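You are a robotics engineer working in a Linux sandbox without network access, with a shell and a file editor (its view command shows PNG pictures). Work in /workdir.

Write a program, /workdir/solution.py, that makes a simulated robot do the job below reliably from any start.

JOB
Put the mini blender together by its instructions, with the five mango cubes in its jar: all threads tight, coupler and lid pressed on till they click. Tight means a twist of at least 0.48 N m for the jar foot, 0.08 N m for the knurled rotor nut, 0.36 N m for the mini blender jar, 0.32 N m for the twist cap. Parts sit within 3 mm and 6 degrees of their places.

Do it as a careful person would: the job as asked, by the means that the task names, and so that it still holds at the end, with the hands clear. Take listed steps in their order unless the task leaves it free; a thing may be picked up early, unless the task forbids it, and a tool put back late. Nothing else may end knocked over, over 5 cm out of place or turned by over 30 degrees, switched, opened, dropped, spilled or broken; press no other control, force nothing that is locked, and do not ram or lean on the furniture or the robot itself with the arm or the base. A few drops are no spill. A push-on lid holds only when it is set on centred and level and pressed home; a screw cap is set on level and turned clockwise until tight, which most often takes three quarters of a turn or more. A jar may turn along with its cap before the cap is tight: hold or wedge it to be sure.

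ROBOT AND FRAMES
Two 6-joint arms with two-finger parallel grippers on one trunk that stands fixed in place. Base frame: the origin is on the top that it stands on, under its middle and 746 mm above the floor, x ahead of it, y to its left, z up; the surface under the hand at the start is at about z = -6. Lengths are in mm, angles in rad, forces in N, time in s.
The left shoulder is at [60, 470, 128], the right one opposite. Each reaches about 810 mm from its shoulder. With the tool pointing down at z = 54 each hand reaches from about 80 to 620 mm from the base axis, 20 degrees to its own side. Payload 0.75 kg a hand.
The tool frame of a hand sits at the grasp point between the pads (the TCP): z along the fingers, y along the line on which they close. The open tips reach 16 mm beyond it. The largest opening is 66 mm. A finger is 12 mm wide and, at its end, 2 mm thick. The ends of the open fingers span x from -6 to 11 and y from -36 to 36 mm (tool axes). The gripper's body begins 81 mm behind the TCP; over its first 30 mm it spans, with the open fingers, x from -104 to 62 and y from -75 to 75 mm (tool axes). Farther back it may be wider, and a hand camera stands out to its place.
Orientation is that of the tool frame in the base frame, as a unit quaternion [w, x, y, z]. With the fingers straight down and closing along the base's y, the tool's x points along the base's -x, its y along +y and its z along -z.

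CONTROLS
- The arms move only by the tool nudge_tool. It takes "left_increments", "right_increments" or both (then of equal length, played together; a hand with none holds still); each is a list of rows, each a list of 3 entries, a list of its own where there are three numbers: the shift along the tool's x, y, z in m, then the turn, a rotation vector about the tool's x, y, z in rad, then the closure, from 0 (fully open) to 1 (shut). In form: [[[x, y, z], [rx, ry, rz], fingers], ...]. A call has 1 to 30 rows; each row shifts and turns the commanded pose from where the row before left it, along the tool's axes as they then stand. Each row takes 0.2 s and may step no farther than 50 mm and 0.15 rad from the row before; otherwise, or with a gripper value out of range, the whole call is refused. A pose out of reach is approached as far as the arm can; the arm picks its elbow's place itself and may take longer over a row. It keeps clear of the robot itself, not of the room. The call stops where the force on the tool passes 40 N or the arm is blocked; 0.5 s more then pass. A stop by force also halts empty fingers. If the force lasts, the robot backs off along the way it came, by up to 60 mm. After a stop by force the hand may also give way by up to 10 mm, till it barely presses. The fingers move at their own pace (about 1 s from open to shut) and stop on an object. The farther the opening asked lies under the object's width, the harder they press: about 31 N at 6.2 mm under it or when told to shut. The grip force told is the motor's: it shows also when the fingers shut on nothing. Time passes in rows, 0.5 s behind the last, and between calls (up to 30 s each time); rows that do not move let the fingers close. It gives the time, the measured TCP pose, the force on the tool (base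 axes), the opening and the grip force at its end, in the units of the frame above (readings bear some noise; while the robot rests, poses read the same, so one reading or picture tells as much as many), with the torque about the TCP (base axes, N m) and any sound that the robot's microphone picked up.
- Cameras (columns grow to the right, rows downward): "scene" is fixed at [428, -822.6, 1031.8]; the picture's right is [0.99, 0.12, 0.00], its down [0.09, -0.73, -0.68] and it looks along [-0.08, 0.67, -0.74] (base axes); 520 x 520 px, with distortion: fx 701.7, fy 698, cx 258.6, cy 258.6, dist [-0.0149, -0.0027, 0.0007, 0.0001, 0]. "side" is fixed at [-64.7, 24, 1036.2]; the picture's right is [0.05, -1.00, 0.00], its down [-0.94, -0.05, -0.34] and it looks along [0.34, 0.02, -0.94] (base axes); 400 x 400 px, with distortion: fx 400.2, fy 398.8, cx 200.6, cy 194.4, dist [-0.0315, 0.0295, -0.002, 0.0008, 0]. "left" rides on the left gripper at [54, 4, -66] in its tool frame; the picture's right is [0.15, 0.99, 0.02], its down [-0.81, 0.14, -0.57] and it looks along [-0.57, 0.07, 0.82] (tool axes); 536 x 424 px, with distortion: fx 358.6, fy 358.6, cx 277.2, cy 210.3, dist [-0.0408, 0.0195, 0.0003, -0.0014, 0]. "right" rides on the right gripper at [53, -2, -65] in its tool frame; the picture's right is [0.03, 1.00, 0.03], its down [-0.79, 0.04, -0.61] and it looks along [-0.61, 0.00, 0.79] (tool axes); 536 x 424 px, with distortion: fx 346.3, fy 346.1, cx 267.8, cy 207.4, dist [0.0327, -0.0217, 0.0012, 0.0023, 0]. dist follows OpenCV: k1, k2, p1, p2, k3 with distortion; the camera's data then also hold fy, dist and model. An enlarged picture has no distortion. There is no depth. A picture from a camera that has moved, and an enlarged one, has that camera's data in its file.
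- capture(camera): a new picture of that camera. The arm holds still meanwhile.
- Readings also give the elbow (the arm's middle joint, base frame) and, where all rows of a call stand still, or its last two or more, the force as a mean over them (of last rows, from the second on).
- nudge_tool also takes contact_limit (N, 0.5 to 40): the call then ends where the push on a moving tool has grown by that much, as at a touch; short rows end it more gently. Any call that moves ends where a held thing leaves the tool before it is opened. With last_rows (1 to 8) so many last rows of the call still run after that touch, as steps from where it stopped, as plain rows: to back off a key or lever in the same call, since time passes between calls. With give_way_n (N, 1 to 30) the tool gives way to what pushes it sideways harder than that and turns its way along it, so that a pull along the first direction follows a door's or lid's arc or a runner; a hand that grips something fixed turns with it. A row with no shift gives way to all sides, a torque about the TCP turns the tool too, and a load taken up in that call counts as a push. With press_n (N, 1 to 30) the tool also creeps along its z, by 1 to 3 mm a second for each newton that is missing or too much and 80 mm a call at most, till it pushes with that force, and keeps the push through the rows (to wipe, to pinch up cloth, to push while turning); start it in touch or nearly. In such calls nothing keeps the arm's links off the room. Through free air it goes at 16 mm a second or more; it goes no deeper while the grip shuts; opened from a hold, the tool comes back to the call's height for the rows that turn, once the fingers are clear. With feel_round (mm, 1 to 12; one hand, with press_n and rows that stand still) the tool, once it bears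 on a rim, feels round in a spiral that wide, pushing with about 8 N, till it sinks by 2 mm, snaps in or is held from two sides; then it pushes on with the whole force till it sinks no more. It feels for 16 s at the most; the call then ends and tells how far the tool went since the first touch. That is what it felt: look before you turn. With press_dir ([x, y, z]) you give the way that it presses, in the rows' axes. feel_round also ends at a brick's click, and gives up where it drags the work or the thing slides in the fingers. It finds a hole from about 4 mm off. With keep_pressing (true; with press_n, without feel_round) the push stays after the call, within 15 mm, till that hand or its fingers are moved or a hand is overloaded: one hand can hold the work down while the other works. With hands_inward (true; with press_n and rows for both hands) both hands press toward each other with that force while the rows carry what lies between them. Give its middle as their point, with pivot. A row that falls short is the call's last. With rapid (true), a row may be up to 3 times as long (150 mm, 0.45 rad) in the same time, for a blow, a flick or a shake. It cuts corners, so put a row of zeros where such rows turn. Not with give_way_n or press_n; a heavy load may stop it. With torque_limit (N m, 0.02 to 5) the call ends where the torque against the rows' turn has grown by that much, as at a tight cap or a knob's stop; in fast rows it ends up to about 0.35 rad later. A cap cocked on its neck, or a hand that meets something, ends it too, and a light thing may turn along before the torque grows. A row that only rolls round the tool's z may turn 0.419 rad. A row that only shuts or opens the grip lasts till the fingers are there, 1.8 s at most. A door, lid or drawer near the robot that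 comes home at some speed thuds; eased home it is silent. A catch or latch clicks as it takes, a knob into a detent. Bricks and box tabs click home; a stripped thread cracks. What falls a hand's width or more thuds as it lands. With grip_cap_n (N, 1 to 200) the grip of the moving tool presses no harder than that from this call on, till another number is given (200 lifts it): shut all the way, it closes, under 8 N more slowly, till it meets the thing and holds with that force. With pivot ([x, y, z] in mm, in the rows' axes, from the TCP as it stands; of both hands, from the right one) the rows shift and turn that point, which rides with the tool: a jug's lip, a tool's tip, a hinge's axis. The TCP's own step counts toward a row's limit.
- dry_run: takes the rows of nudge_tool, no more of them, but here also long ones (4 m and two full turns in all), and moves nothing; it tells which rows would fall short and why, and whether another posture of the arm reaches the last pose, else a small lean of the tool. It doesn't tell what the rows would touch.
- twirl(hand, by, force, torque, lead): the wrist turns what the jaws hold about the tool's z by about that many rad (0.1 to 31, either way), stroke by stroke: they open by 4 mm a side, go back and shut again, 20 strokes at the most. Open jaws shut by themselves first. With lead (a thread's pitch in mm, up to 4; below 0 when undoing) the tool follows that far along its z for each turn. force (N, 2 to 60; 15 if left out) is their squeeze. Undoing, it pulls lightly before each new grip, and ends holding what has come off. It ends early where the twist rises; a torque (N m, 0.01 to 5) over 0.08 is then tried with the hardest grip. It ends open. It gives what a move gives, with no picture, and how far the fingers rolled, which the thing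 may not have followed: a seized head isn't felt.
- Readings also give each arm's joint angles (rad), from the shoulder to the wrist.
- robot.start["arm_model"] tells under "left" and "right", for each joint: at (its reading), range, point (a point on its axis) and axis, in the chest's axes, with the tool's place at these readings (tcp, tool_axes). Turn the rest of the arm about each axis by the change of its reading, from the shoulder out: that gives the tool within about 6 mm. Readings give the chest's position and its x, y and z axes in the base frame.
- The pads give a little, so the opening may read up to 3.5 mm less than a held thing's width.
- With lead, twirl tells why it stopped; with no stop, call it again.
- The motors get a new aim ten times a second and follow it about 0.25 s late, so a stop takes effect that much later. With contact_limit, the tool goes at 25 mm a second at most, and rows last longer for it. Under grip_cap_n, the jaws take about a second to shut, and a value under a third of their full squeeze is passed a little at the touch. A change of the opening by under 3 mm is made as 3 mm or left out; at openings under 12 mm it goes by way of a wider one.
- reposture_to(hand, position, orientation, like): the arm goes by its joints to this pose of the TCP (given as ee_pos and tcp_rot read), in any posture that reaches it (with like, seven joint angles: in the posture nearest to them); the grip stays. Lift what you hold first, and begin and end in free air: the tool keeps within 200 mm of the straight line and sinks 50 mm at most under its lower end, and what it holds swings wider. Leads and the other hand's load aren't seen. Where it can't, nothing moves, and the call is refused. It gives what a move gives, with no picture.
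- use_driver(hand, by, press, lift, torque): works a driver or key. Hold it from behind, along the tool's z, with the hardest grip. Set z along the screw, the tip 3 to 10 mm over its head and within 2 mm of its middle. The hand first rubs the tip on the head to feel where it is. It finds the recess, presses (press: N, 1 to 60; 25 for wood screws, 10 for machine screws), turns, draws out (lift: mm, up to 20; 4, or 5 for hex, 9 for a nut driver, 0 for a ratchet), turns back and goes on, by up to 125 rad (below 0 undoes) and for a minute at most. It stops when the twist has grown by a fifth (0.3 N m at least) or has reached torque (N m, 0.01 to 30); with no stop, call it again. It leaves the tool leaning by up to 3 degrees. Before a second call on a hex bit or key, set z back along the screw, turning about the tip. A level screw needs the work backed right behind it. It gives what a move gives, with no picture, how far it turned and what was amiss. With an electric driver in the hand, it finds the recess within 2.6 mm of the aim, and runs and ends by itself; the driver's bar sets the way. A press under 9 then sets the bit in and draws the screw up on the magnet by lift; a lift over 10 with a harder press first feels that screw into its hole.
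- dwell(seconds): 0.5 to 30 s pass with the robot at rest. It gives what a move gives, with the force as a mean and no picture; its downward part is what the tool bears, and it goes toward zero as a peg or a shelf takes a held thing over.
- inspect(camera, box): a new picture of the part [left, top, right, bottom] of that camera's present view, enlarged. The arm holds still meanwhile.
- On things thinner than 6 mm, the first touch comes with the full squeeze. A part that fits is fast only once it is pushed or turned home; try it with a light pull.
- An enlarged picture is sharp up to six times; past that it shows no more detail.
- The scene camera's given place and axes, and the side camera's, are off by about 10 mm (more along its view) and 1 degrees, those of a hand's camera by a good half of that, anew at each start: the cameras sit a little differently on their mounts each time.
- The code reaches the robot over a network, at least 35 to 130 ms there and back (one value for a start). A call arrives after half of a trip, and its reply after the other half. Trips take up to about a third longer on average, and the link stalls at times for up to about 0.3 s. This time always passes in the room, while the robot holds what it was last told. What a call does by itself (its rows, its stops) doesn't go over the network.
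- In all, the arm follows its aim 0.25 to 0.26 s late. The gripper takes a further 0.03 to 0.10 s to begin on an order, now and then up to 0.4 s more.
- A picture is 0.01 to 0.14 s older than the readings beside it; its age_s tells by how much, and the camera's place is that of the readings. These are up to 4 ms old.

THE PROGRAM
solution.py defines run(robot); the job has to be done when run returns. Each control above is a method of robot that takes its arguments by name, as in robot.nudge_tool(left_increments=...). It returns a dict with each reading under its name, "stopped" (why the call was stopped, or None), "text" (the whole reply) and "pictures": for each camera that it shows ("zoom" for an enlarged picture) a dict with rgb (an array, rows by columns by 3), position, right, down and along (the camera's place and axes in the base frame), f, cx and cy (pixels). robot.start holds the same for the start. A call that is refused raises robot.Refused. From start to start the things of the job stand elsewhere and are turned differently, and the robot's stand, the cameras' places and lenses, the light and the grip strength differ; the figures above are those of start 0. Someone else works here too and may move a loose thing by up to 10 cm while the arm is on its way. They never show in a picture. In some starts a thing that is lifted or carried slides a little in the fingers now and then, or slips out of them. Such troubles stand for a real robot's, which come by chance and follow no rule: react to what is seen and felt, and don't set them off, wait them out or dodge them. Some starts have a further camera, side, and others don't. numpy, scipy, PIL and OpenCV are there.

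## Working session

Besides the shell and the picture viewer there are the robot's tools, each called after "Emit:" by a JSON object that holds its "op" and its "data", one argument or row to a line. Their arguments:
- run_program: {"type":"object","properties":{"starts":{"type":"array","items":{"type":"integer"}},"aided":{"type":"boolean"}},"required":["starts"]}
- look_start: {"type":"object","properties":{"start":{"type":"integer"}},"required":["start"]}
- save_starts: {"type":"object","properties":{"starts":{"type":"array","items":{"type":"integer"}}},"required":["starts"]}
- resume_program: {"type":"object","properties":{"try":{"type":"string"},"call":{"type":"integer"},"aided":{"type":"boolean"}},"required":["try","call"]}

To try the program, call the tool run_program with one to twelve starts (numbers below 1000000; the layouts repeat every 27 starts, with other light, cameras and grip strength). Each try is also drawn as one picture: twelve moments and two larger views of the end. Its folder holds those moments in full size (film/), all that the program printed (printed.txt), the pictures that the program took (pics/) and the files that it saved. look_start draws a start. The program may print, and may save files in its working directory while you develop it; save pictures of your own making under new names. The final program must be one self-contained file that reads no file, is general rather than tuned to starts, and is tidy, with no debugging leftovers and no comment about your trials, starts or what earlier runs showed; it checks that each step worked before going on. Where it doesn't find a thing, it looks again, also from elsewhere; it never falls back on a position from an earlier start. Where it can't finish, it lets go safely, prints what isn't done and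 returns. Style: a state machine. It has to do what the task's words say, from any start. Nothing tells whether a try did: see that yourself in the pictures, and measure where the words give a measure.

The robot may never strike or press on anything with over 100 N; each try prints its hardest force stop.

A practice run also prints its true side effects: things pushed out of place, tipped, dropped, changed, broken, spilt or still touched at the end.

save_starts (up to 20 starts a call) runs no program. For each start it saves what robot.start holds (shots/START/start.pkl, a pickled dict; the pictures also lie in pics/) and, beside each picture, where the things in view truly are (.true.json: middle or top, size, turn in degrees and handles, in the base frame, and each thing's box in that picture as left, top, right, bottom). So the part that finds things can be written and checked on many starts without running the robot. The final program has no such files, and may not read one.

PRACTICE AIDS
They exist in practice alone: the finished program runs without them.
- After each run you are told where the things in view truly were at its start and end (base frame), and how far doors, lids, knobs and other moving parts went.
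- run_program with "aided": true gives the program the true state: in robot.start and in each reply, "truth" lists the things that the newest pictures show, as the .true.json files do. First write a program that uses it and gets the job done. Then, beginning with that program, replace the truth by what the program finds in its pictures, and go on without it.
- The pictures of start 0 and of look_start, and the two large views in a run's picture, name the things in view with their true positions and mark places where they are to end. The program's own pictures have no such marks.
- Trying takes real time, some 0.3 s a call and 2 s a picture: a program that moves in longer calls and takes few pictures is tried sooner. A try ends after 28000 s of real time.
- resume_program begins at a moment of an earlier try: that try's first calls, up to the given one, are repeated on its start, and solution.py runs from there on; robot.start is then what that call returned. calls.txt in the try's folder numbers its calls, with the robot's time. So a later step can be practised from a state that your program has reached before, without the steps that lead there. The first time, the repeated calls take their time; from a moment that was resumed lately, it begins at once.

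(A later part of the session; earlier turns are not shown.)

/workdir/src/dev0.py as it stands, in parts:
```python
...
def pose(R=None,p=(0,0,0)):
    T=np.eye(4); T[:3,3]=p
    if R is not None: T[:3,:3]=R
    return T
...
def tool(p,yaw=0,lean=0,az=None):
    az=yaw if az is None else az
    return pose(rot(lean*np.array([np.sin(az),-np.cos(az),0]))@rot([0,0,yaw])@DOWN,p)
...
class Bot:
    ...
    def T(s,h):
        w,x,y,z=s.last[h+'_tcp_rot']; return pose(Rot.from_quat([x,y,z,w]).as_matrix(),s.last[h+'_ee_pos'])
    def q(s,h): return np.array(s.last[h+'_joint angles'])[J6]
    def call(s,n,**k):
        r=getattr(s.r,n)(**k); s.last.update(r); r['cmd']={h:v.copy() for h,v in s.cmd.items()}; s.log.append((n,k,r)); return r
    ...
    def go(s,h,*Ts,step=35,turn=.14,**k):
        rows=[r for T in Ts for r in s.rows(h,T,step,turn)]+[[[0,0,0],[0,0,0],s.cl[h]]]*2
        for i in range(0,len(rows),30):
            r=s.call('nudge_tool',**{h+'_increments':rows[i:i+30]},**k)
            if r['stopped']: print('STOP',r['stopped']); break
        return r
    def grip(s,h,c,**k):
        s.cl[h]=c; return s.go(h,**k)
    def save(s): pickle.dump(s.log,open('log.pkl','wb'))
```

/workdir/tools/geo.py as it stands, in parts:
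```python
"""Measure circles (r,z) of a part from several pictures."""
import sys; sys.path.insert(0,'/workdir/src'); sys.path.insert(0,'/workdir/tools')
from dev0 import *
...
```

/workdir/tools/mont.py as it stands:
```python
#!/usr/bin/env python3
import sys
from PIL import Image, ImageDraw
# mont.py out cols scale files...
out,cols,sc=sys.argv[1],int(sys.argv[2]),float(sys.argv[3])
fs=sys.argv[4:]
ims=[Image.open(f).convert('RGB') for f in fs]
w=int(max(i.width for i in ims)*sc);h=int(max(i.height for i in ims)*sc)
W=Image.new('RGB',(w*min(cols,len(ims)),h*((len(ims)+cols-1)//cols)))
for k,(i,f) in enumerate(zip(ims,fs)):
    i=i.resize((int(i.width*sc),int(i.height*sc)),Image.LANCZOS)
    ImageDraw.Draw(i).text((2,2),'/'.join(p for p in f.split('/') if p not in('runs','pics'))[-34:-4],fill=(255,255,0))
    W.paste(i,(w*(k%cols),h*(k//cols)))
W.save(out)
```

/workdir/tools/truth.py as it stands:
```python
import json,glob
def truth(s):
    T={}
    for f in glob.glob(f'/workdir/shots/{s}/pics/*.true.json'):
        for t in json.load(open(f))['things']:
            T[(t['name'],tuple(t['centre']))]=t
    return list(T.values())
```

View /tmp/m.png

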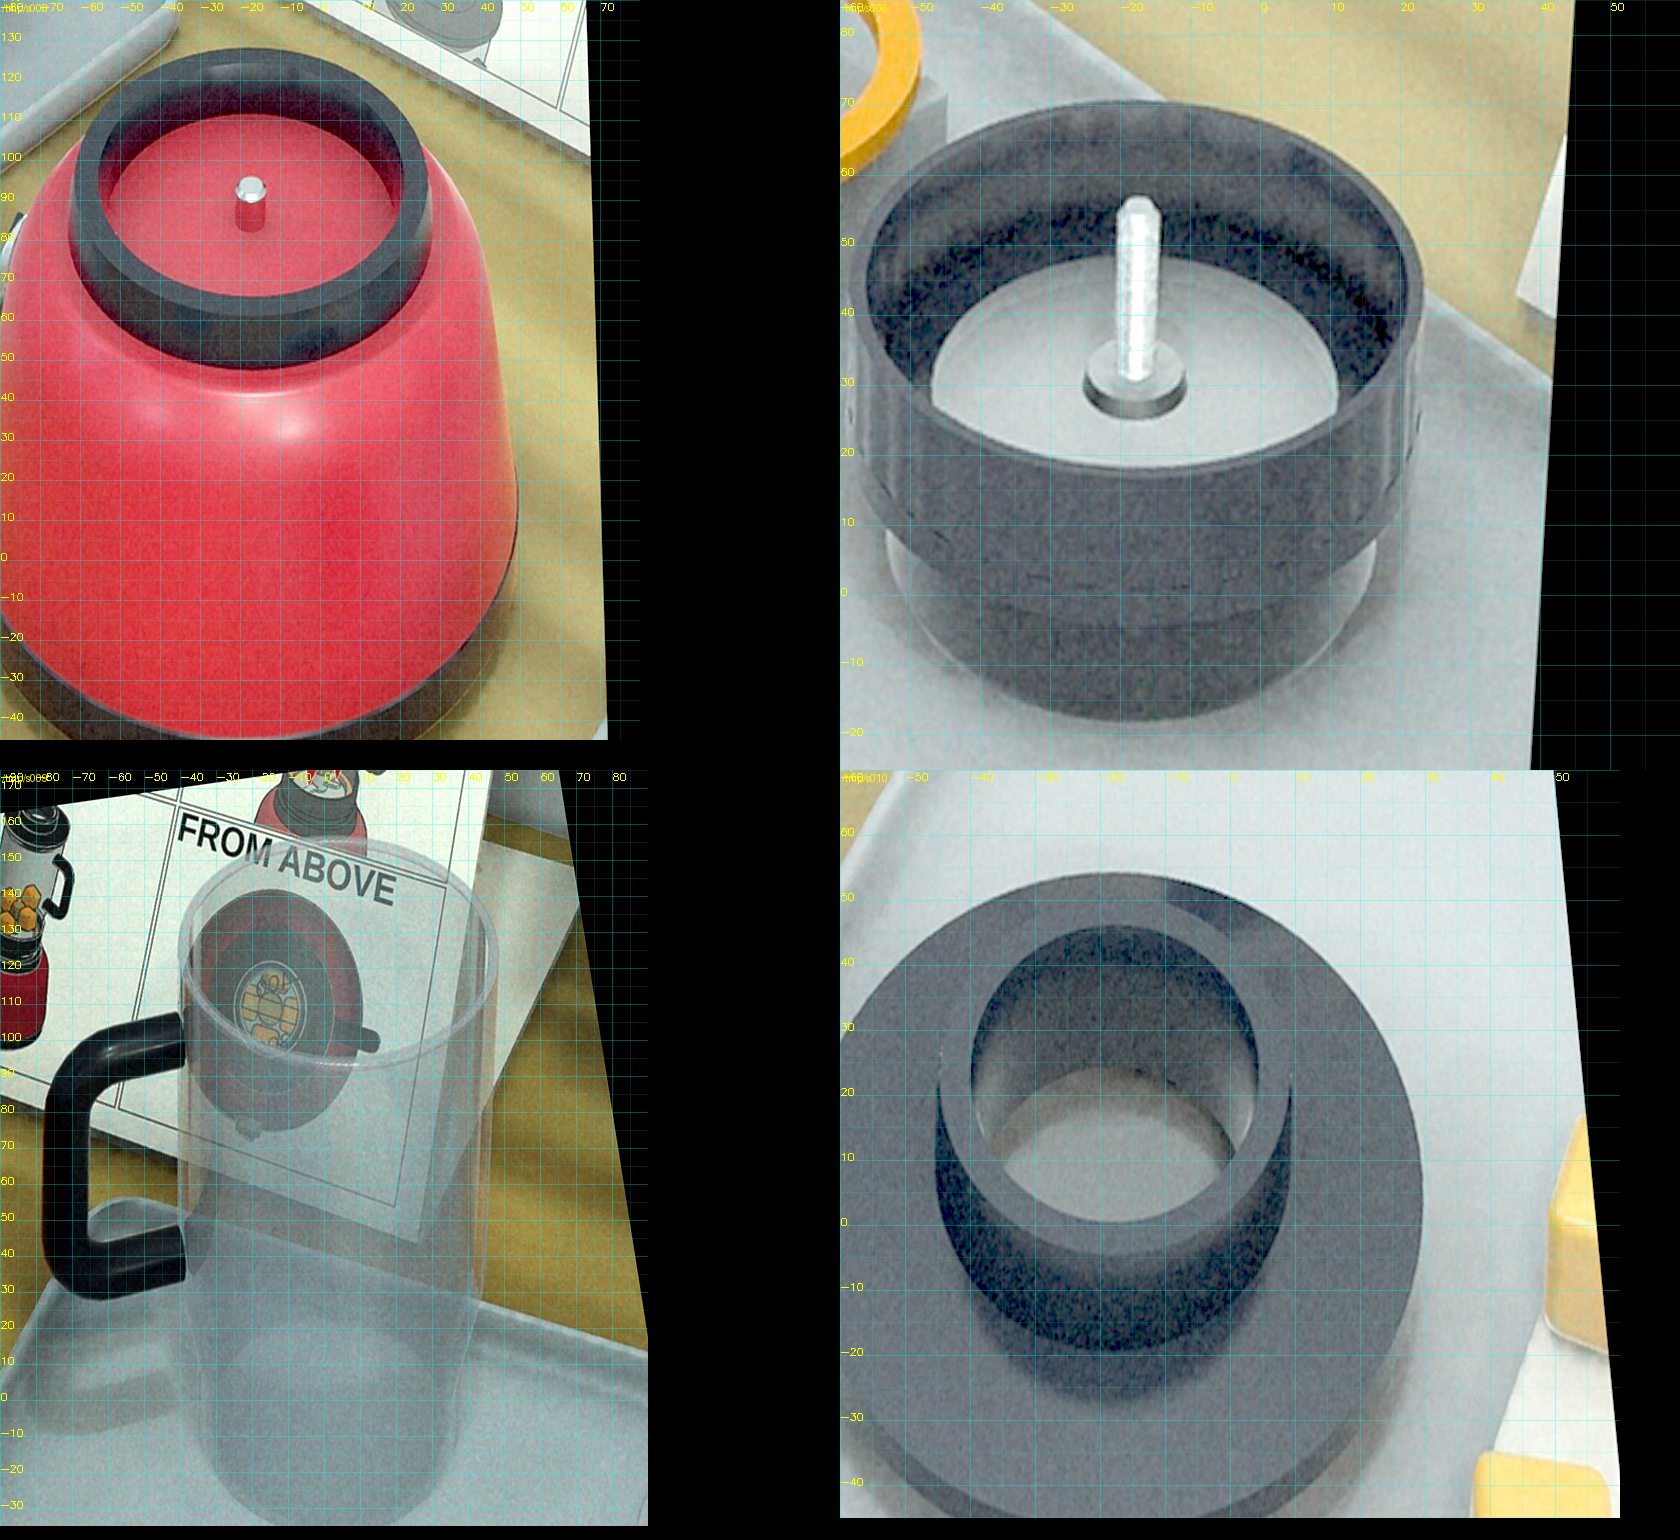

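```bash
cd /workdir; cat > /tmp/main.py <<'E'
def proj(p,P):
    d=np.asarray(P)-p['position']; z=d@p['along']
    return np.array([p['cx']+p['f']*(d@p['right'])/z,p['cy']+p.get('fy',p['f'])*(d@p['down'])/z]),z
def run(robot):
    b=Bot(robot)
    tr={t['name']:t for t in robot.start['truth']}
    park={'left':tool([300,400,300],-.3),'right':tool([300,-430,300],.3)}
    def zoom(cam,P,size):
        p=robot.start['pictures'][cam] if cam in('scene','side') else b.call('capture',camera=cam)['pictures'][cam]
        c,z=proj(p,P); r=size*p['f']/z
        H,W=p['rgb'].shape[:2]
        b.call('inspect',camera=cam,box=[int(max(0,c[0]-r)),int(max(0,c[1]-r)),int(min(W,c[0]+r)),int(min(H,c[1]+r))])
    try:
        for h in park: b.go(h,park[h])
        for n in ['four-winged rotor','knurled rotor nut','drive coupler','twist cap']:
            zoom('scene',tr[n]['centre'],55)
        P=np.array([400,250,260.]); d=P-robot.start['pictures']['scene']['position']; d/=np.linalg.norm(d)
        z=np.cross(d,[0,0,1]); z/=np.linalg.norm(z)
        for R in (np.c_[d,np.cross(z,d),z],np.c_[np.cross(-d,z),-d,z]):
            b.go('left',tool(P,-1.1,.6,-1.1)); b.go('left',pose(R,P)); print(b.q('left'),b.T('left'))
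            for c in (0,1):
                b.grip('left',c); zoom('scene',P-z*20,62)
            zoom('scene',P-z*90,150)
    finally: b.save()
E
cat src/dev0.py /tmp/main.py > solution.py
```

```text
(no output)
```

Emit:
{"op": "run_program", "data": {
  "starts": [7],
  "aided": true
}}

```text
start 7: the program ran to its end; ended at 23 s after 20 calls; force stops 0; side effects: none; picture: runs/007_start7/film.png
truly, at the start (base frame, mm): mini blender base middle [294.0, -11.0, 39.0], turned 177.0 degrees; four-winged rotor middle [276.0, 337.0, 2.0], turned 75.0 degrees; sealing ring middle [427.0, 283.0, 20.0], turned 52.0 degrees; mango cube middle [159.0, -295.0, 12.0], turned 159.0 degrees; mango cube middle [176.0, -244.0, 12.0], turned -73.0 degrees; mango cube middle [216.0, -302.0, 12.0], turned 142.0 degrees; mango cube middle [225.0, -244.0, 12.0], turned -2.0 degrees; mango cube middle [54.0, -276.0, 1.0], turned -156.0 degrees; drive coupler middle [250.0, 180.0, 2.0], turned -131.0 degrees; jar foot middle [408.0, 184.0, 19.0], turned -74.0 degrees; knurled rotor nut middle [263.0, 254.0, 2.0], turned -76.0 degrees; mini blender jar middle [354.0, -190.0, 60.0], turned 122.0 degrees; mini blender lid middle [209.0, -168.0, 10.0], turned 120.0 degrees; twist cap middle [342.0, -320.0, 8.0], turned 164.0 degrees; blender jar tray middle [263.0, -228.0, -3.0], turned -95.0 degrees; small fruit board middle [211.0, -283.0, -2.0], turned 85.0 degrees
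truly, at the end (base frame, mm): mini blender base middle [294.0, -11.0, 39.0], turned 177.0 degrees; four-winged rotor middle [276.0, 337.0, 2.0], turned 75.0 degrees; sealing ring middle [427.0, 283.0, 20.0], turned 52.0 degrees; mango cube middle [159.0, -295.0, 12.0], turned 159.0 degrees; mango cube middle [176.0, -244.0, 12.0], turned -73.0 degrees; mango cube middle [216.0, -302.0, 12.0], turned 142.0 degrees; mango cube middle [225.0, -244.0, 12.0], turned -2.0 degrees; mango cube middle [54.0, -276.0, 1.0], turned -156.0 degrees; drive coupler middle [250.0, 180.0, 2.0], turned -131.0 degrees; jar foot middle [408.0, 184.0, 19.0], turned -74.0 degrees; knurled rotor nut middle [263.0, 254.0, 2.0], turned -76.0 degrees; mini blender jar middle [354.0, -190.0, 60.0], turned 122.0 degrees; mini blender lid middle [209.0, -168.0, 10.0], turned 120.0 degrees; twist cap middle [342.0, -320.0, 8.0], turned 164.0 degrees; blender parts tray middle [341.0, 243.0, 4.0], turned -103.0 degrees; small fruit board middle [211.0, -283.0, -2.0], turned 85.0 degrees
[ 0.33 -0.36  2.36  1.9   0.54 -3.06] [[  0.56   0.52   0.64 399.9 ]
 [  0.63   0.23  -0.74 250.7 ]
 [ -0.54   0.82  -0.2  265.5 ]
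 [  0.     0.     0.     1.  ]]
[ 0.51 -0.4   2.27  0.89  0.17 -3.08] [[  0.68  -0.07   0.73 400.6 ]
 [  0.54  -0.63  -0.56 247.4 ]
 [  0.49   0.78  -0.39 261.7 ]
 [  0.     0.     0.     1.  ]]
```

```bash
cd /workdir; f=($(ls runs/007_start7/pics/*zoom.png)); echo ${f[@]}; tools/mont.py /tmp/m.png 3 1 ${f[@]}
```

```text
runs/007_start7/pics/003_zoom.png runs/007_start7/pics/004_zoom.png runs/007_start7/pics/005_zoom.png runs/007_start7/pics/006_zoom.png runs/007_start7/pics/011_zoom.png runs/007_start7/pics/014_zoom.png runs/007_start7/pics/015_zoom.png runs/007_start7/pics/020_zoom.png runs/007_start7/pics/022_zoom.png runs/007_start7/pics/023_zoom.png
```

View /tmp/m.png

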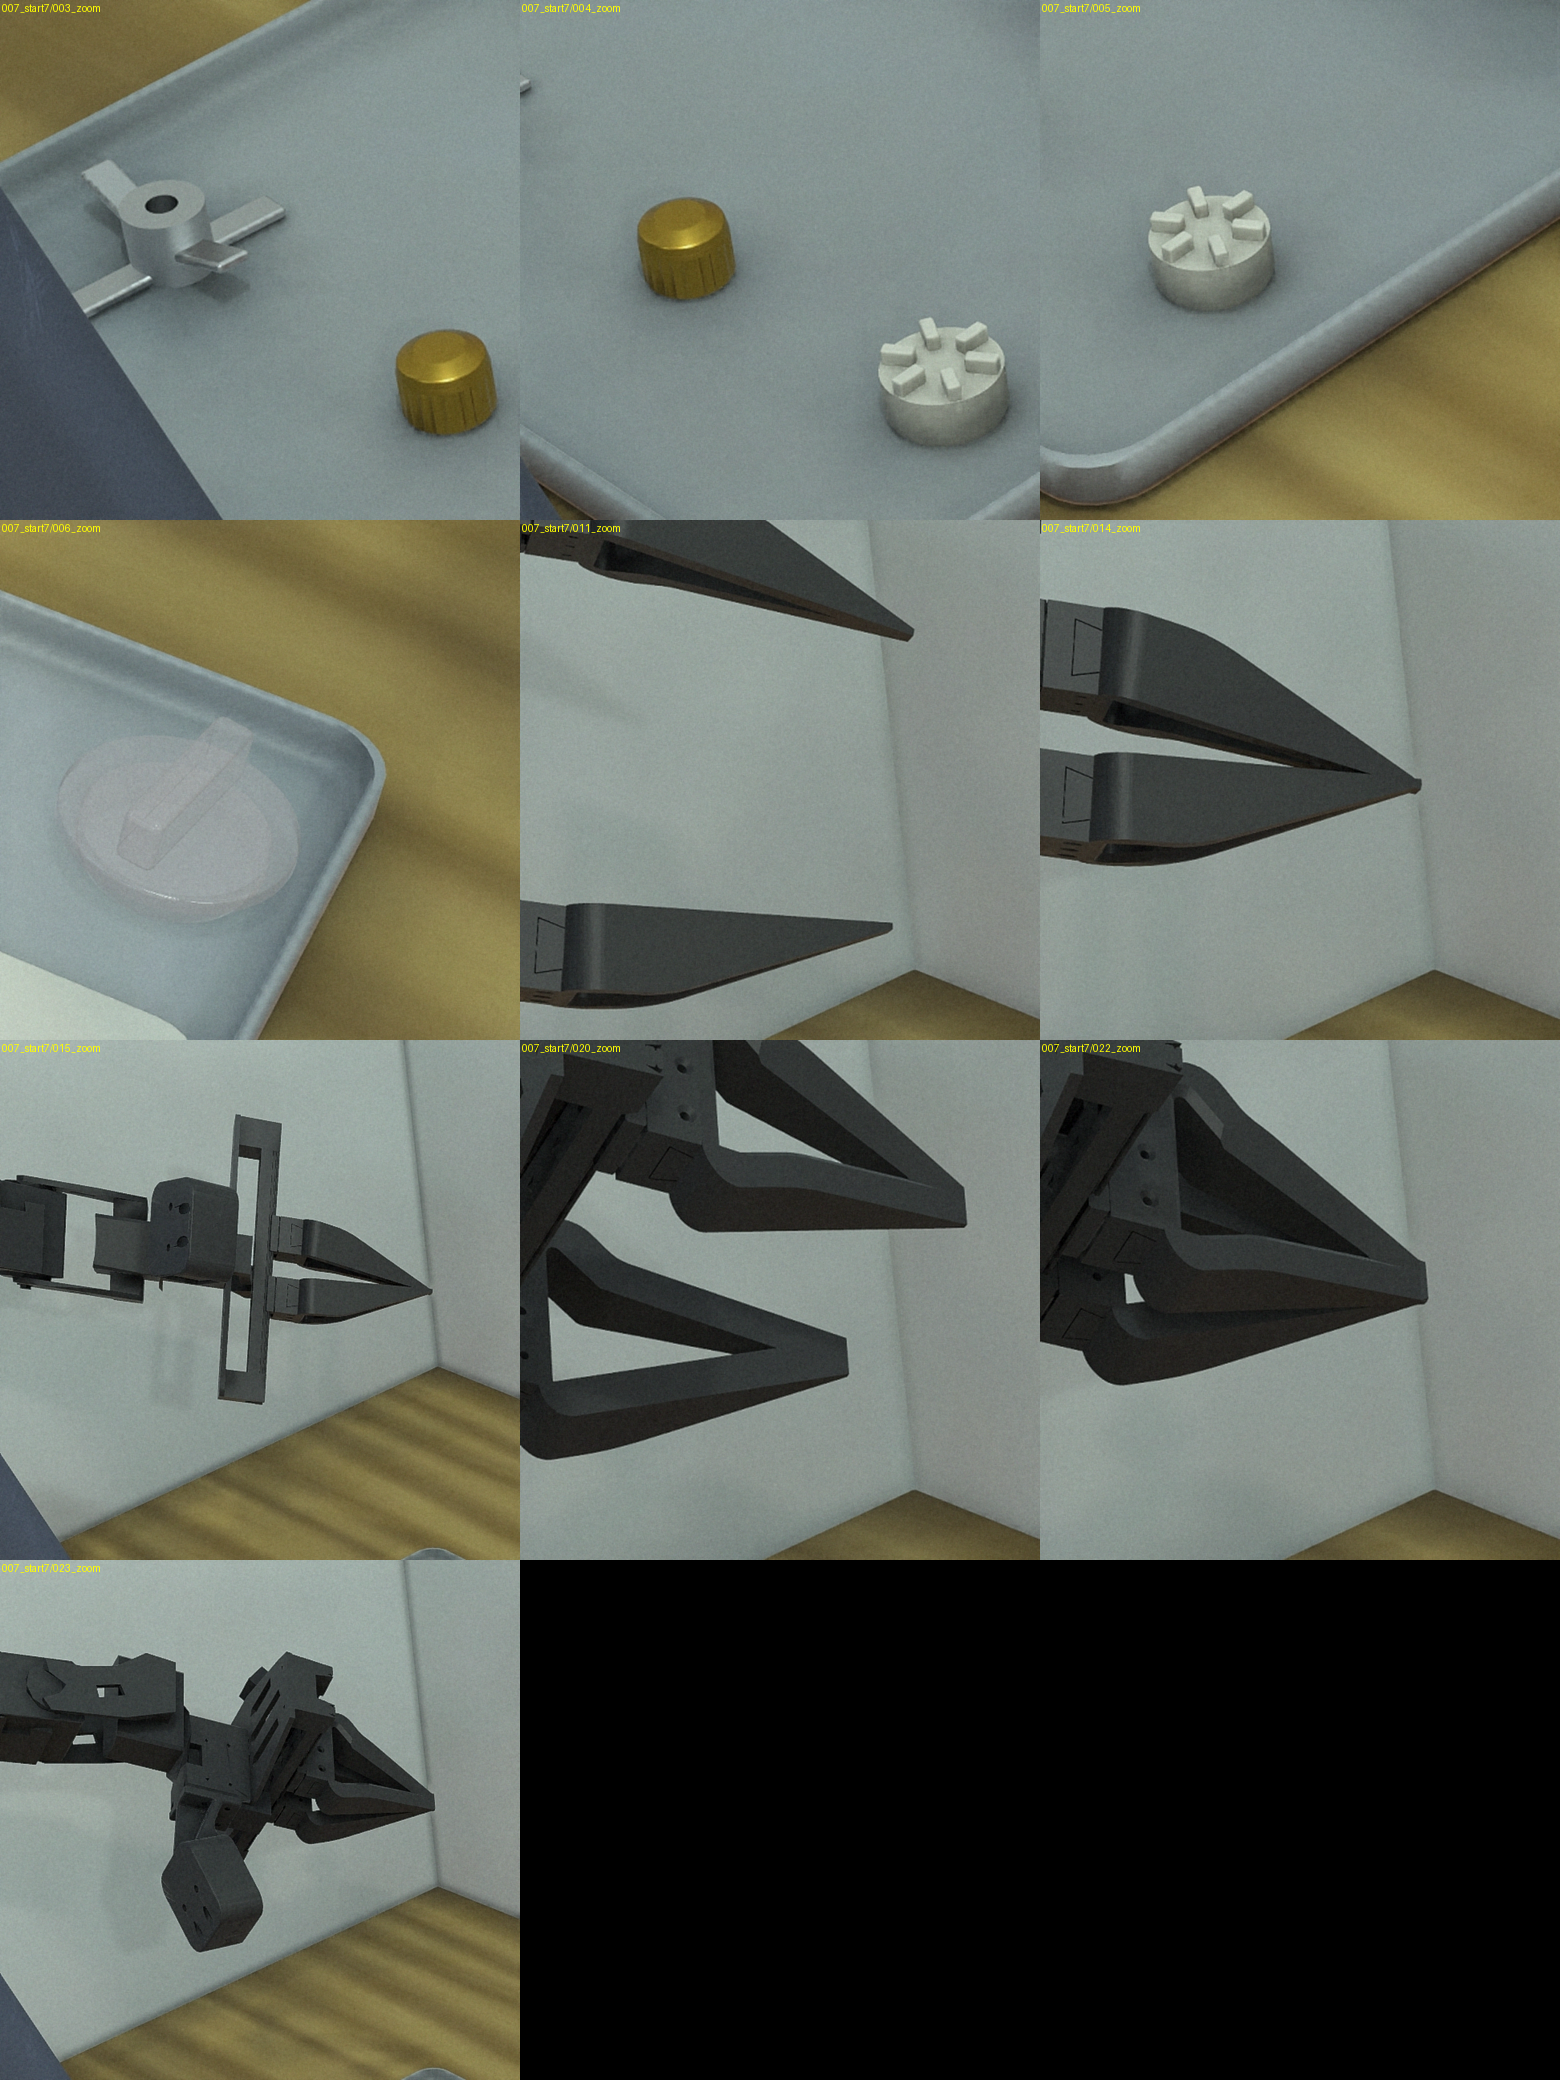

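```bash
cd /workdir; cat > src/p00_head.py <<'E'
"""Assemble the mini blender with two arms, guided by the hand cameras."""
import cv2
import numpy as np
from scipy.optimize import least_squares
from scipy.spatial import ConvexHull
from scipy.spatial.transform import Rotation

HANDS = ("left", "right")
X_AXIS, Y_AXIS, UP = np.eye(3)


# ---------------------------------------------------------------- geometry (mm, rad)

def rot(vector):
    return Rotation.from_rotvec(np.asarray(vector, float)).as_matrix()


def rotvec(matrix):
    return Rotation.from_matrix(matrix).as_rotvec()


def unit(vector):
    return vector / (np.linalg.norm(vector, axis=-1, keepdims=True) + 1e-12)


def wrap(angle, period=2 * np.pi):
    return (angle + period / 2) % period - period / 2


def bearing(vector):
    return np.arctan2(vector[1], vector[0])


def heading(angle):
    return np.array([np.cos(angle), np.sin(angle), 0.0])


def pose(rotation=None, position=(0, 0, 0)):
    frame = np.eye(4)
    frame[:3, 3] = position
    if rotation is not None:
        frame[:3, :3] = rotation
    return frame


def inverse(frame):
    return pose(frame[:3, :3].T, -frame[:3, :3].T @ frame[:3, 3])


def apply(frame, points):
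    return np.asarray(points, float) @ frame[:3, :3].T + frame[:3, 3]


def shift(x=0.0, y=0.0, z=0.0):
    return pose(None, (x, y, z))


def spin(angle):
    return pose(rot(angle * UP))


def motion(twist):
    """The small motion with this shift and rotation vector."""
    return pose(rot(twist[3:]), twist[:3])


def twist_of(frame):
    return np.r_[frame[:3, 3], rotvec(frame[:3, :3])]


def swing(start, end):
    """The shortest rotation that takes one direction to another."""
    normal = np.cross(start, end)
    return rot(unit(normal) * np.arctan2(np.linalg.norm(normal), start @ end))


def tilt_of(frame):
    return np.arccos(np.clip(frame[2, 2], -1, 1))


def upright(frame):
    return pose(swing(frame[:3, 2], UP) @ frame[:3, :3], frame[:3, 3])


E
cat > src/p10_vision.py <<'E'
# ---------------------------------------------------------------- fitting shapes to pictures

# What an edge looks like: the colour channel that grows across it, from inside to outside.
LIGHTER, REDDER, WARMER = np.eye(3)
ANY = np.zeros(3)


class View:
    """A picture with its camera; frame is where the camera is believed to be."""

    def __init__(self, picture):
        self.rgb = picture["rgb"]
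        axes = np.array([picture["right"], picture["down"], picture["along"]]).T
        self.frame = pose(rot(rotvec(axes)), picture["position"])
        self.focal = np.array([picture["f"], picture.get("fy", picture["f"])])
        self.centre = np.array([picture["cx"], picture["cy"]])
        self.dist = np.asarray(picture.get("dist", np.zeros(5)), float)
        self.size = np.array(self.rgb.shape[1::-1])
        self.blockers = []
        red, green, blue = np.moveaxis(np.log(self.rgb.astype(np.float32) + 20), 2, 0)
        self.tones = np.dstack([(red + green + blue) / 3, red - green, (red + green) / 2 - blue])
        self._blurred = {}

    @property
    def eye(self):
        return self.frame[:3, 3]

    def pixels(self, points):
        local = (points - self.eye) @ self.frame[:3, :3]
        depth = np.maximum(local[..., 2], 1.0)
        x, y = local[..., 0] / depth, local[..., 1] / depth
        k1, k2, p1, p2, k3 = self.dist
        r2 = np.minimum(x * x + y * y, 2.0)
        gain = 1 + r2 * (k1 + r2 * (k2 + r2 * k3))
        flat = [x * gain + 2 * p1 * x * y + p2 * (r2 + 2 * x * x),
                y * gain + 2 * p2 * x * y + p1 * (r2 + 2 * y * y)]
        return np.stack(flat, -1) * self.focal + self.centre

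    def on_level(self, pixel, height):
        """Where the ray through a pixel meets a level plane."""
        flat = (np.asarray(pixel, float) - self.centre) / self.focal
        flat = cv2.undistortPoints(flat.reshape(1, 1, 2), np.eye(3), self.dist).ravel()
        ray = self.frame[:3, :3] @ np.r_[flat, 1]
        return self.eye + ray * (height - self.eye[2]) / ray[2]

    def density(self, point):
        """Pixels per millimetre at a point."""
        return self.focal[0] / max((point - self.eye) @ self.frame[:3, 2], 30.0)

    def holds(self, pixels, margin=2):
        return np.all((pixels > margin) & (pixels < self.size - 1 - margin), axis=-1)

    def sees(self, points):
        clear = self.holds(self.pixels(points))
        for body, frame in self.blockers:
            back = inverse(frame)
            clear &= ~body.hides(apply(back, points), apply(back, self.eye))
        return clear

    def sample(self, pixels, blur):
        """The colour channels at an array of pixels (rows by columns by 2)."""
        step = round(2 * np.log2(max(blur, 0.7)))
        if step not in self._blurred:
            self._blurred[step] = cv2.GaussianBlur(self.tones, (0, 0), 2 ** (step / 2))
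        return cv2.remap(self._blurred[step], np.clip(pixels, -9, 9999).astype(np.float32), None,
                         cv2.INTER_LINEAR, borderMode=cv2.BORDER_REPLICATE)


class Block:
    """A convex body that hides what lies behind it."""

    def __init__(self, corners, margin=0.0):
        self.faces = ConvexHull(corners).equations - [0, 0, 0, margin]

    def hides(self, points, eye):
        outside = points @ self.faces[:, :3].T + self.faces[:, 3]
        rate = (eye - points) @ self.faces[:, :3].T + 1e-9
        enter = np.where(rate < 0, -outside / rate, 0).max(1)
        leave = np.where(rate > 0, -outside / rate, 1).min(1)
        return np.maximum(enter, 0) < leave


class Shape:
    """The edges of a part that is round about its z axis, with the origin at its bottom.

    profile: (r, z) corners of its section, which hide edges behind them
    rings:   (r, z, look) circles
    flanks:  (r, z, r, z, look) stretches of wall whose outline shows
    lines:   (start, end, look) straight edges; outside is to their right, seen from above
    """

    def __init__(self, profile=(), rings=(), flanks=(), lines=(), blocks=(), scale=1.0):
        self.profile, self.rings, self.flanks = profile, rings, flanks
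        self.lines, self.blocks, self.scale = lines, blocks, scale

    def sized(self, scale):
        return Shape(self.profile, self.rings, self.flanks, self.lines, self.blocks, scale)

    def hides(self, points, eye):
        points, eye = points / self.scale, eye / self.scale
        hidden = np.zeros(len(points), bool)
        for block in self.blocks:
            hidden |= block.hides(points, eye)
        ray = unit(eye - points)
        for (r0, z0), (r1, z1) in zip(self.profile, self.profile[1:]):
            z1 += 1e-3 * (z1 == z0)
            slope = (r1 - r0) / (z1 - z0)
            radius, growth = r0 + slope * (points[:, 2] - z0), slope * ray[:, 2]
            a = (ray[:, :2] ** 2).sum(1) - growth ** 2 + 1e-12
            b = (points[:, :2] * ray[:, :2]).sum(1) - radius * growth
            square = b * b - a * ((points[:, :2] ** 2).sum(1) - radius ** 2)
            for sign in (-1, 1):
                way = (-b + sign * np.sqrt(np.abs(square))) / a
                z = points[:, 2] + way * ray[:, 2]
                hidden |= (square > 0) & (way > 0.8) & ((z - z0) * (z - z1) <= 0)
        return hidden

    def edges(self, eye):
        """Points on the edges seen from the eye: positions, tangents, looks and edge numbers."""
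        pieces = []
        for r, z, look in self.rings:
            angle = np.linspace(0, 2 * np.pi, int(np.clip(20 * np.sqrt(r), 24, 130)), endpoint=False)
            cos, sin = np.cos(angle), np.sin(angle)
            pieces.append((np.c_[r * cos, r * sin, z + 0 * cos], np.c_[-sin, cos, 0 * cos], look))
        lines, near = list(self.lines), eye / self.scale
        for r0, z0, r1, z1, look in self.flanks:
            ratio = (r0 + (r1 - r0) * (near[2] - z0) / (z1 - z0)) / np.hypot(*near[:2])
            for side in (-1, 1) if abs(ratio) < 0.8 else ():
                out = heading(bearing(near) + side * np.arccos(ratio))
                lines.append((*[r0 * out + z0 * UP, r1 * out + z1 * UP][::side], look))
        for start, end, look in lines:
            run = np.subtract(end, start, dtype=float)
            count = int(np.clip(np.linalg.norm(run), 3, 24))
            along = (np.arange(count)[:, None] + 1) / (count + 1)
            pieces.append((start + along * run, np.tile(unit(run), (count, 1)), look))
        number = np.repeat(np.arange(len(pieces)), [len(piece[0]) for piece in pieces])
        points = np.vstack([piece[0] for piece in pieces]) * self.scale
        tangents = np.vstack([piece[1] for piece in pieces])
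        looks = np.array([piece[2] for piece in pieces])[number]
        shown = ~self.hides(points, eye)
        return points[shown], tangents[shown], looks[shown], number[shown]


class Trace:
    """The visible edges of a shape at a pose, as they fall in a view."""

    def __init__(self, view, shape, frame):
        edges = shape.edges(apply(inverse(frame), view.eye))
        shown = view.sees(apply(frame, edges[0]))
        self.local, tangents, self.looks, self.number = (column[shown] for column in edges)
        self.view, self.frame, self.share = view, frame, shown.mean()
        self.points = apply(frame, self.local)
        self.pixels = view.pixels(self.points)
        ahead = unit(view.pixels(apply(frame, self.local + 0.1 * tangents)) - self.pixels)
        self.normals = np.c_[-ahead[:, 1], ahead[:, 0]]

    def rates(self):
        """How far each edge point moves outward in the picture per unit of the shape's twist."""
        steps = [axis + 0 * self.local for axis in np.eye(3)] + [np.cross(axis, self.local) for axis in np.eye(3)]
        moved = self.view.pixels(apply(self.frame, self.local + 1e-3 * np.array(steps)))
        return 1e3 * ((moved - self.pixels) * self.normals).sum(2).T

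    def contrast(self, change):
        """The strength of colour changes (edge points by any by 3) as each edge expects them."""
        signed = np.einsum("nkc,nc->nk", change, self.looks)
        return np.where(self.looks.any(1)[:, None], signed, np.linalg.norm(change, axis=2))

    def nearest_edges(self, reach, faint):
        """For each point the offset of the likeliest edge within reach (px), and its weight."""
        step = max(0.5, reach / 10)
        offsets = np.arange(-round(reach / step) - 2, round(reach / step) + 3) * step
        tones = self.view.sample(self.pixels[:, None] + offsets[:, None] * self.normals[:, None], step)
        change = np.gradient(tones, axis=1) * max(1, 1 / step)
        mixed = 2 * change
        for way in (-1, 1):
            joined = np.roll(self.number, way) == self.number
            mixed += np.where(joined[:, None, None], np.roll(change, way, 0), change)
        strength = self.contrast(mixed / 4)
        before, here, after = strength[:, :-2], strength[:, 1:-1], strength[:, 2:]
        merit = np.sqrt(np.maximum(here, 0)) * (here >= before) * (here >= after)
        merit *= np.exp(-(offsets[1:-1] / reach) ** 2)
        best = np.arange(len(merit)), merit.argmax(1)
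        bend = np.maximum(2 * here[best] - before[best] - after[best], 1e-9)
        fine = np.clip((after[best] - before[best]) / (2 * bend), -0.5, 0.5)
        weight = (merit[best] > 0) * here[best] ** 2 / (here[best] ** 2 + faint ** 2)
        return offsets[1:-1][best[1]] + fine * step, weight

    def agreement(self, shifts, blur, faint):
        """How well the edges match the picture (up to 1) with the shape moved by each shift."""
        pixels = self.view.pixels(self.points[:, None] + shifts)
        across = self.normals[:, None] * max(blur, 1.0)
        along = across[..., ::-1] * [1, -1]
        out, side = (self.contrast(self.view.sample(pixels + way, blur) - self.view.sample(pixels - way, blur)) / 2
                     for way in (across, along))
        match = (out * np.abs(out) - side ** 2 * ~self.looks.any(1)[:, None]) / (out ** 2 + side ** 2 + faint ** 2)
        return (match * self.view.holds(pixels)).mean(0)


class Fit:
    """A pose found in a view, with its information matrix and the share of edges that bear it out."""

    def __init__(self, frame, information, support, share):
        self.frame, self.information, self.support, self.share = frame, information, support, share


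def fit(view, shape, guess, spread, reach=3.0, faint=0.01, anchor=None):
    """Pull a shape onto the edges within reach (mm); spread is how far its twist may stray from the anchor."""
    frame, anchor = guess, guess if anchor is None else anchor
    prior = np.diag(1 / np.square(spread)) if np.ndim(spread) == 1 else np.linalg.inv(spread)
    for remaining in (1, 0.8, 0.6, 0.4, 0.25, 0.15, 0, 0):
        trace = Trace(view, shape, frame)
        if len(trace.points) < 12:
            return Fit(guess, np.zeros((6, 6)), 0.0, 0.0)
        density = view.density(trace.points.mean(0))
        span = max(remaining * reach * density, 0.5 * density, 2.0)
        offset, weight = trace.nearest_edges(span, faint)
        rates, strayed, step = trace.rates(), twist_of(inverse(anchor) @ frame), np.zeros(6)
        for width in (1.0, 0.6, 0.4, 0.3):
            agree = weight / (1 + ((offset - rates @ step) / (width * span)) ** 2) ** 2
            weighted = rates.T * agree / (0.5 * span) ** 2
            step = np.linalg.solve(weighted @ rates + prior, weighted @ offset - prior @ strayed)
        frame = frame @ motion(step)
    support = np.mean(weight * (np.abs(offset - rates @ step) < 0.4 * span))
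    return Fit(frame, weighted @ rates, support, trace.share)


def grid(radius, step):
    """Points of a square grid within a circle."""
    line = np.arange(-(radius // step), radius // step + 1) * step
    points = np.stack(np.meshgrid(line, line), -1).reshape(-1, 2)
    return points[np.hypot(*points.T) <= radius]


def search(view, shape, guesses, shifts, step, faint=0.01, count=3):
    """The best few separate poses among the guesses moved by the shifts, with their scores."""
    found = []
    for guess in guesses:
        trace = Trace(view, shape, guess)
        if len(trace.points) < 12:
            continue
        blur = 0.6 * step * view.density(trace.points.mean(0))
        score = np.concatenate([trace.agreement(chunk, blur, faint)
                                for chunk in np.array_split(shifts, len(shifts) // 2000 + 1)])
        for _ in range(count):
            best = score.argmax()
            found.append((score[best], shift(*shifts[best]) @ guess))
            score[np.linalg.norm(shifts - shifts[best], axis=1) < 2.5 * step] = -1
    return sorted(found, key=lambda item: -item[0])[:count]


E
cat > src/p20_shapes.py <<'E'
# ---------------------------------------------------------------- the parts at their mean size

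def base_shape(g=(44, 96.2, 45.3, 83, 37.5, 85, 67.3, 10, 3.5, 93)):
    ro, zt, rb, zb, ri, zf, rr, zr, rp, zp = g
    return Shape(
        profile=[(0, zf), (ri, zf), (ri + .3, zt), (ro, zt), (rb, zb), (52, 79), (57, 68), (66.8, 16), (rr, zr), (67.3, 0)],
        rings=[(ro, zt, REDDER), (rb, zb, REDDER), (ri, zf, -REDDER), (ri + .3, zt, ANY), (rr, zr, -REDDER), (rp, zp, REDDER)])
E
cat > tools/lib.py <<'E'
import sys,glob,pickle,json,os
import numpy as np
np.set_printoptions(precision=2,suppress=True,linewidth=200)
for f in sorted(glob.glob('/workdir/src/p[0-9]*.py')): exec(compile(open(f).read(),f,'exec'))
sys.path.insert(0,'/workdir/tools')
from truth import truth
from PIL import Image
SC=[1.036,0.99,0.975,1.,0.986,1.026,0.964,1.008,0.997,0.997,0.966,0.966,1.031,0.975,1.031,1.031,1.011,0.986,0.966,0.984,1.017,0.994,1.017,1.01,1.023,1.017,0.982]
def load(f):
    p=json.load(open(f+'.json')); p['rgb']=np.array(Image.open(f+'.png').convert('RGB')); return p
def true_frame(t):
    c=np.array(t['centre'],float); c[2]-=t['size'][2]/2; y=np.radians(t['yaw'])
    c[2]=(c[2]+t['foot_top_z'][0])/2
    if t['name']=='mini blender jar': c-=heading(y)*(t['size'][0]-t['size'][1])/2
    return pose(rot(y*UP),c)
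def overlay(view,items,k=1,crop=None,text='',gamma=.75):
    im=cv2.resize(((view.rgb/255.)**gamma*255).astype(np.uint8),None,fx=k,fy=k,interpolation=cv2.INTER_CUBIC); P=[]
    for (shape,frame),col in zip(items,[(0,255,0),(0,255,255),(255,0,255),(255,255,0)]*9):
        t=Trace(view,shape,frame); p=(t.pixels+.5)*k-.5; P.append(p)
        for x,y in np.round(p).astype(int): im[y:y+1+(k>1),x:x+1+(k>1)]=col
    if crop and len(np.vstack(P)):
        P=np.vstack(P); c=(P.min(0)+P.max(0))/2; r=np.ptp(P,axis=0).max()*.6+4
        M=np.array([[crop/2/r,0,crop/2-c[0]*crop/2/r],[0,crop/2/r,crop/2-c[1]*crop/2/r]])
        im=cv2.warpAffine(im,M,(crop,crop),flags=cv2.INTER_AREA)
    cv2.putText(im,text,(2,12),0,.42,(255,255,0))
    return im
def sheet(ims,cols,out='/tmp/m.png'):
    h=max(i.shape[0] for i in ims); w=max(i.shape[1] for i in ims); cols=min(cols,len(ims))
    W=np.zeros((h*((len(ims)+cols-1)//cols),w*cols,3),np.uint8)
    for k,i in enumerate(ims): W[h*(k//cols):h*(k//cols)+i.shape[0],w*(k%cols):w*(k%cols)+i.shape[1]]=i
    Image.fromarray(W).save(out)
def read_pose(r,h):
    w,x,y,z=r[h+'_tcp_rot']; return pose(Rotation.from_quat([x,y,z,w]).as_matrix(),r[h+'_ee_pos'])
def refine_geometry(make,g,obs,free,sig=2.,rounds=4,reach=1.5,faint=.01,verbose=True):
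    """obs: dicts view,frame,spread,anchor,scale,(args). joint fit of the geometry."""
    g=np.array(g,float); g0=g.copy()
    for it in range(rounds):
        H=np.eye(len(free))/sig**2; b=-H@(g-g0)[free]
        for o in obs:
            mk=lambda g:make(g,*o.get('args',())).sized(o['scale'])
            sh=mk(g); v=o['view']; F=fit(v,sh,o['frame'],o['spread'],reach,faint,anchor=o['anchor']); o['frame']=F.frame; o['support']=F.support
            t=Trace(v,sh,F.frame); den=v.density(t.points.mean(0)); span=max(2.5,den*reach*(1-it/rounds))
            off,w=t.nearest_edges(span,faint); w=w/(1+(off/span*2)**2)**2
            eye=apply(inverse(F.frame),v.eye)
            def allpts(g):
                s=mk(g); s.hides=lambda p,e:np.zeros(len(p),bool); return s.edges(eye)[0]
            A=allpts(g); idx=np.linalg.norm(t.local[:,None]-A,axis=2).argmin(1); G=[]
            for j in free:
                for e in (1e-4,-1e-4):
                    gg=g.copy(); gg[j]+=e; B=allpts(gg)
                    if len(B)==len(A): break
                G.append(((v.pixels(apply(F.frame,B[idx]))-t.pixels)*t.normals).sum(1)/e)
            G=np.array(G).T; J=t.rates(); Pr=np.diag(1/np.square(o['spread'])); st=twist_of(inverse(o['anchor'])@F.frame)
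            Hp=np.linalg.inv((J.T*w)@J+Pr); C=(G.T*w)@J
            H+=(G.T*w)@G-C@Hp@C.T; b+=(G.T*w)@off-C@Hp@((J.T*w)@off-Pr@st)
        g[free]+=np.linalg.solve(H,b)
        if verbose and it in(0,rounds-1): print(g,'support',np.mean([o['support'] for o in obs]).round(3))
    print('sd',np.sqrt(np.diag(np.linalg.inv(H))))
    return g
E
cat > /tmp/a.py <<'E'
exec(open('/workdir/tools/lib.py').read())
def fingers(g,o):
    xa,xb,za,zb,yi,yo,Xa,Xb,Yi,Yo=g; L=[]
    for s in (1,-1):
        P=lambda x,y,z:np.array([x,s*(y+o/2),z])
        ch=[P(Xb,Yo,-14),P(xb,yo,zb),P(xb,yi,zb)]+([P(xa,yi,za),P(Xa,Yi,-24)] if o>25 else [])
        ch=ch[::s]
        L+=[(a,b,LIGHTER) for a,b in zip(ch,ch[1:])]
    return Shape(lines=L)
class Multi: pass
g=[-6,6,16,16,0,1.5,-14,21,3.6,15]
obs=[]
def add(p,T,o,tag):
    v=View(p); v.frame=inverse(T)@v.frame
    sh=fingers(g,o); S=grid(14,1)@v.frame[:3,:2].T
    c=search(v,sh,[shift(*(v.frame[:3,2]*d)) for d in (-12,-8,-4,0,4,8,12)],S,1,.03,1)[0][1]
    obs.append(dict(view=v,frame=c,anchor=np.eye(4),spread=[4,4,4,.01,.01,.01],scale=1,args=(o,),tag=tag))
for s in range(40):
    st=pickle.load(open(f'shots/{s}/start.pkl','rb'))
    for h in HANDS: add(st['pictures'][h],read_pose(st,h),st[h+'_opening'],f'{s}{h}')
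g=refine_geometry(fingers,g,obs,[0,1,4,5,6,7,8,9],rounds=6,sig=3)
E=np.array([twist_of(inverse(o['view'].frame)@inverse(o['frame'])@o['view'].frame) for o in obs]); E[:,3:]*=57.3
print(E.mean(0),E.std(0))
M=np.array([twist_of(inverse(o['frame'])@o['view'].frame) for o in obs]); print(M.mean(0),M.std(0))
M=np.array([twist_of(o['view'].frame) for o in obs]); print(M.mean(0),M.std(0))
sheet([overlay(o['view'],[(fingers(g,66),o['frame'])],1,text=f"{o['tag']} {o['support']:.2f}") for o in sorted(obs,key=lambda o:o['support'])[::30]],3)
obs=[]
for run in ('005_start3','005_start6','005_start7'):
    L=pickle.load(open(f'runs/{run}/log.pkl','rb'))
    for h in HANDS:
        k=0
        for (n,a,r),(n0,a0,r0) in zip(L[1:],L):
            if n=='capture' and a['camera']==h and k<3:
                k+=1; add(r['pictures'][h],read_pose(r0,h),r0[h+'_opening'],run+h); o=obs[-1]
                F=fit(o['view'],fingers(g,*o['args']),o['frame'],o['spread'],anchor=np.eye(4)); print(o['tag'],o['args'],twist_of(F.frame)*[1,1,1,57,57,57],round(F.support,2))
E
time python3 /tmp/a.py
```

```text
[ -3.53   7.08  16.    16.    -0.31   0.44 -13.31  21.83   2.85  12.93] support 0.329
[ -1.1    8.53  16.    16.    -0.66  -0.37 -15.4   22.23   3.27  11.33] support 0.642
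sd [0.5  0.47 0.18 0.29 0.6  0.47 0.25 0.42]
[ 0.73 -0.25  0.58 -0.04  0.02  0.03] [3.65 3.84 6.32 0.26 0.28 0.33]
[ 48.44   0.06 -63.69  -0.48  -0.49   1.51] [5.67 5.42 5.42 0.06 0.05 0.09]
[ 48.57  -0.63 -64.35  -0.48  -0.49   1.51] [3.23 4.29 1.95 0.05 0.05 0.09]
005_start3left (65.9,) [ 5.08 -4.04 -6.12 -0.16  0.33  0.22] 0.68
005_start3left (33.1,) [ 5.49 -4.07 -7.31 -0.07  0.45  0.33] 0.69
005_start3left (0.0,) [ 0.6  -3.1   0.33  0.   -0.32  0.  ] 0.24
005_start3right (65.9,) [-0.93 -1.26  2.98 -0.11  0.07  0.16] 0.65
005_start3right (33.1,) [-0.16 -1.17  1.84 -0.16  0.08  0.03] 0.6
005_start3right (0.0,) [-3.   -0.81 -1.58  0.02 -0.18 -0.02] 0.21
005_start6left (66.1,) [-8.7  -4.07 -2.33  0.62 -0.24 -0.36] 0.68
005_start6left (33.1,) [-7.77 -3.87 -6.69  0.52 -0.04  0.11] 0.52
005_start6left (0.0,) [ 2.6  -2.42  0.87 -0.   -0.44  0.07] 0.51
005_start6right (66.1,) [-3.58  7.85 -4.54 -0.37 -0.09  0.16] 0.75
005_start6right (33.1,) [-2.59  7.86 -6.2  -0.33 -0.    0.24] 0.72
005_start6right (0.0,) [-5.27  7.68 -4.22  0.03  0.26  0.03] 0.25
005_start7left (66.0,) [ 3.53  7.27 -2.4   0.18  0.74 -0.76] 0.5
005_start7left (32.9,) [ 7.1   2.67 -7.16 -0.1   0.24 -0.16] 0.41
005_start7left (0.0,) [ 4.38 -3.26  2.04  0.06 -0.12 -0.17] 0.38
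005_start7right (66.0,) [ 1.62 -4.89  4.6  -0.11  0.12  0.05] 0.65
005_start7right (32.9,) [ 2.42 -4.68  2.13 -0.22 -0.14  0.11] 0.65
005_start7right (0.0,) [ 0.23  1.32  0.1   0.04  0.24 -0.06] 0.21
real	0m15.384s
user	0m14.261s
sys	0m1.173s
```

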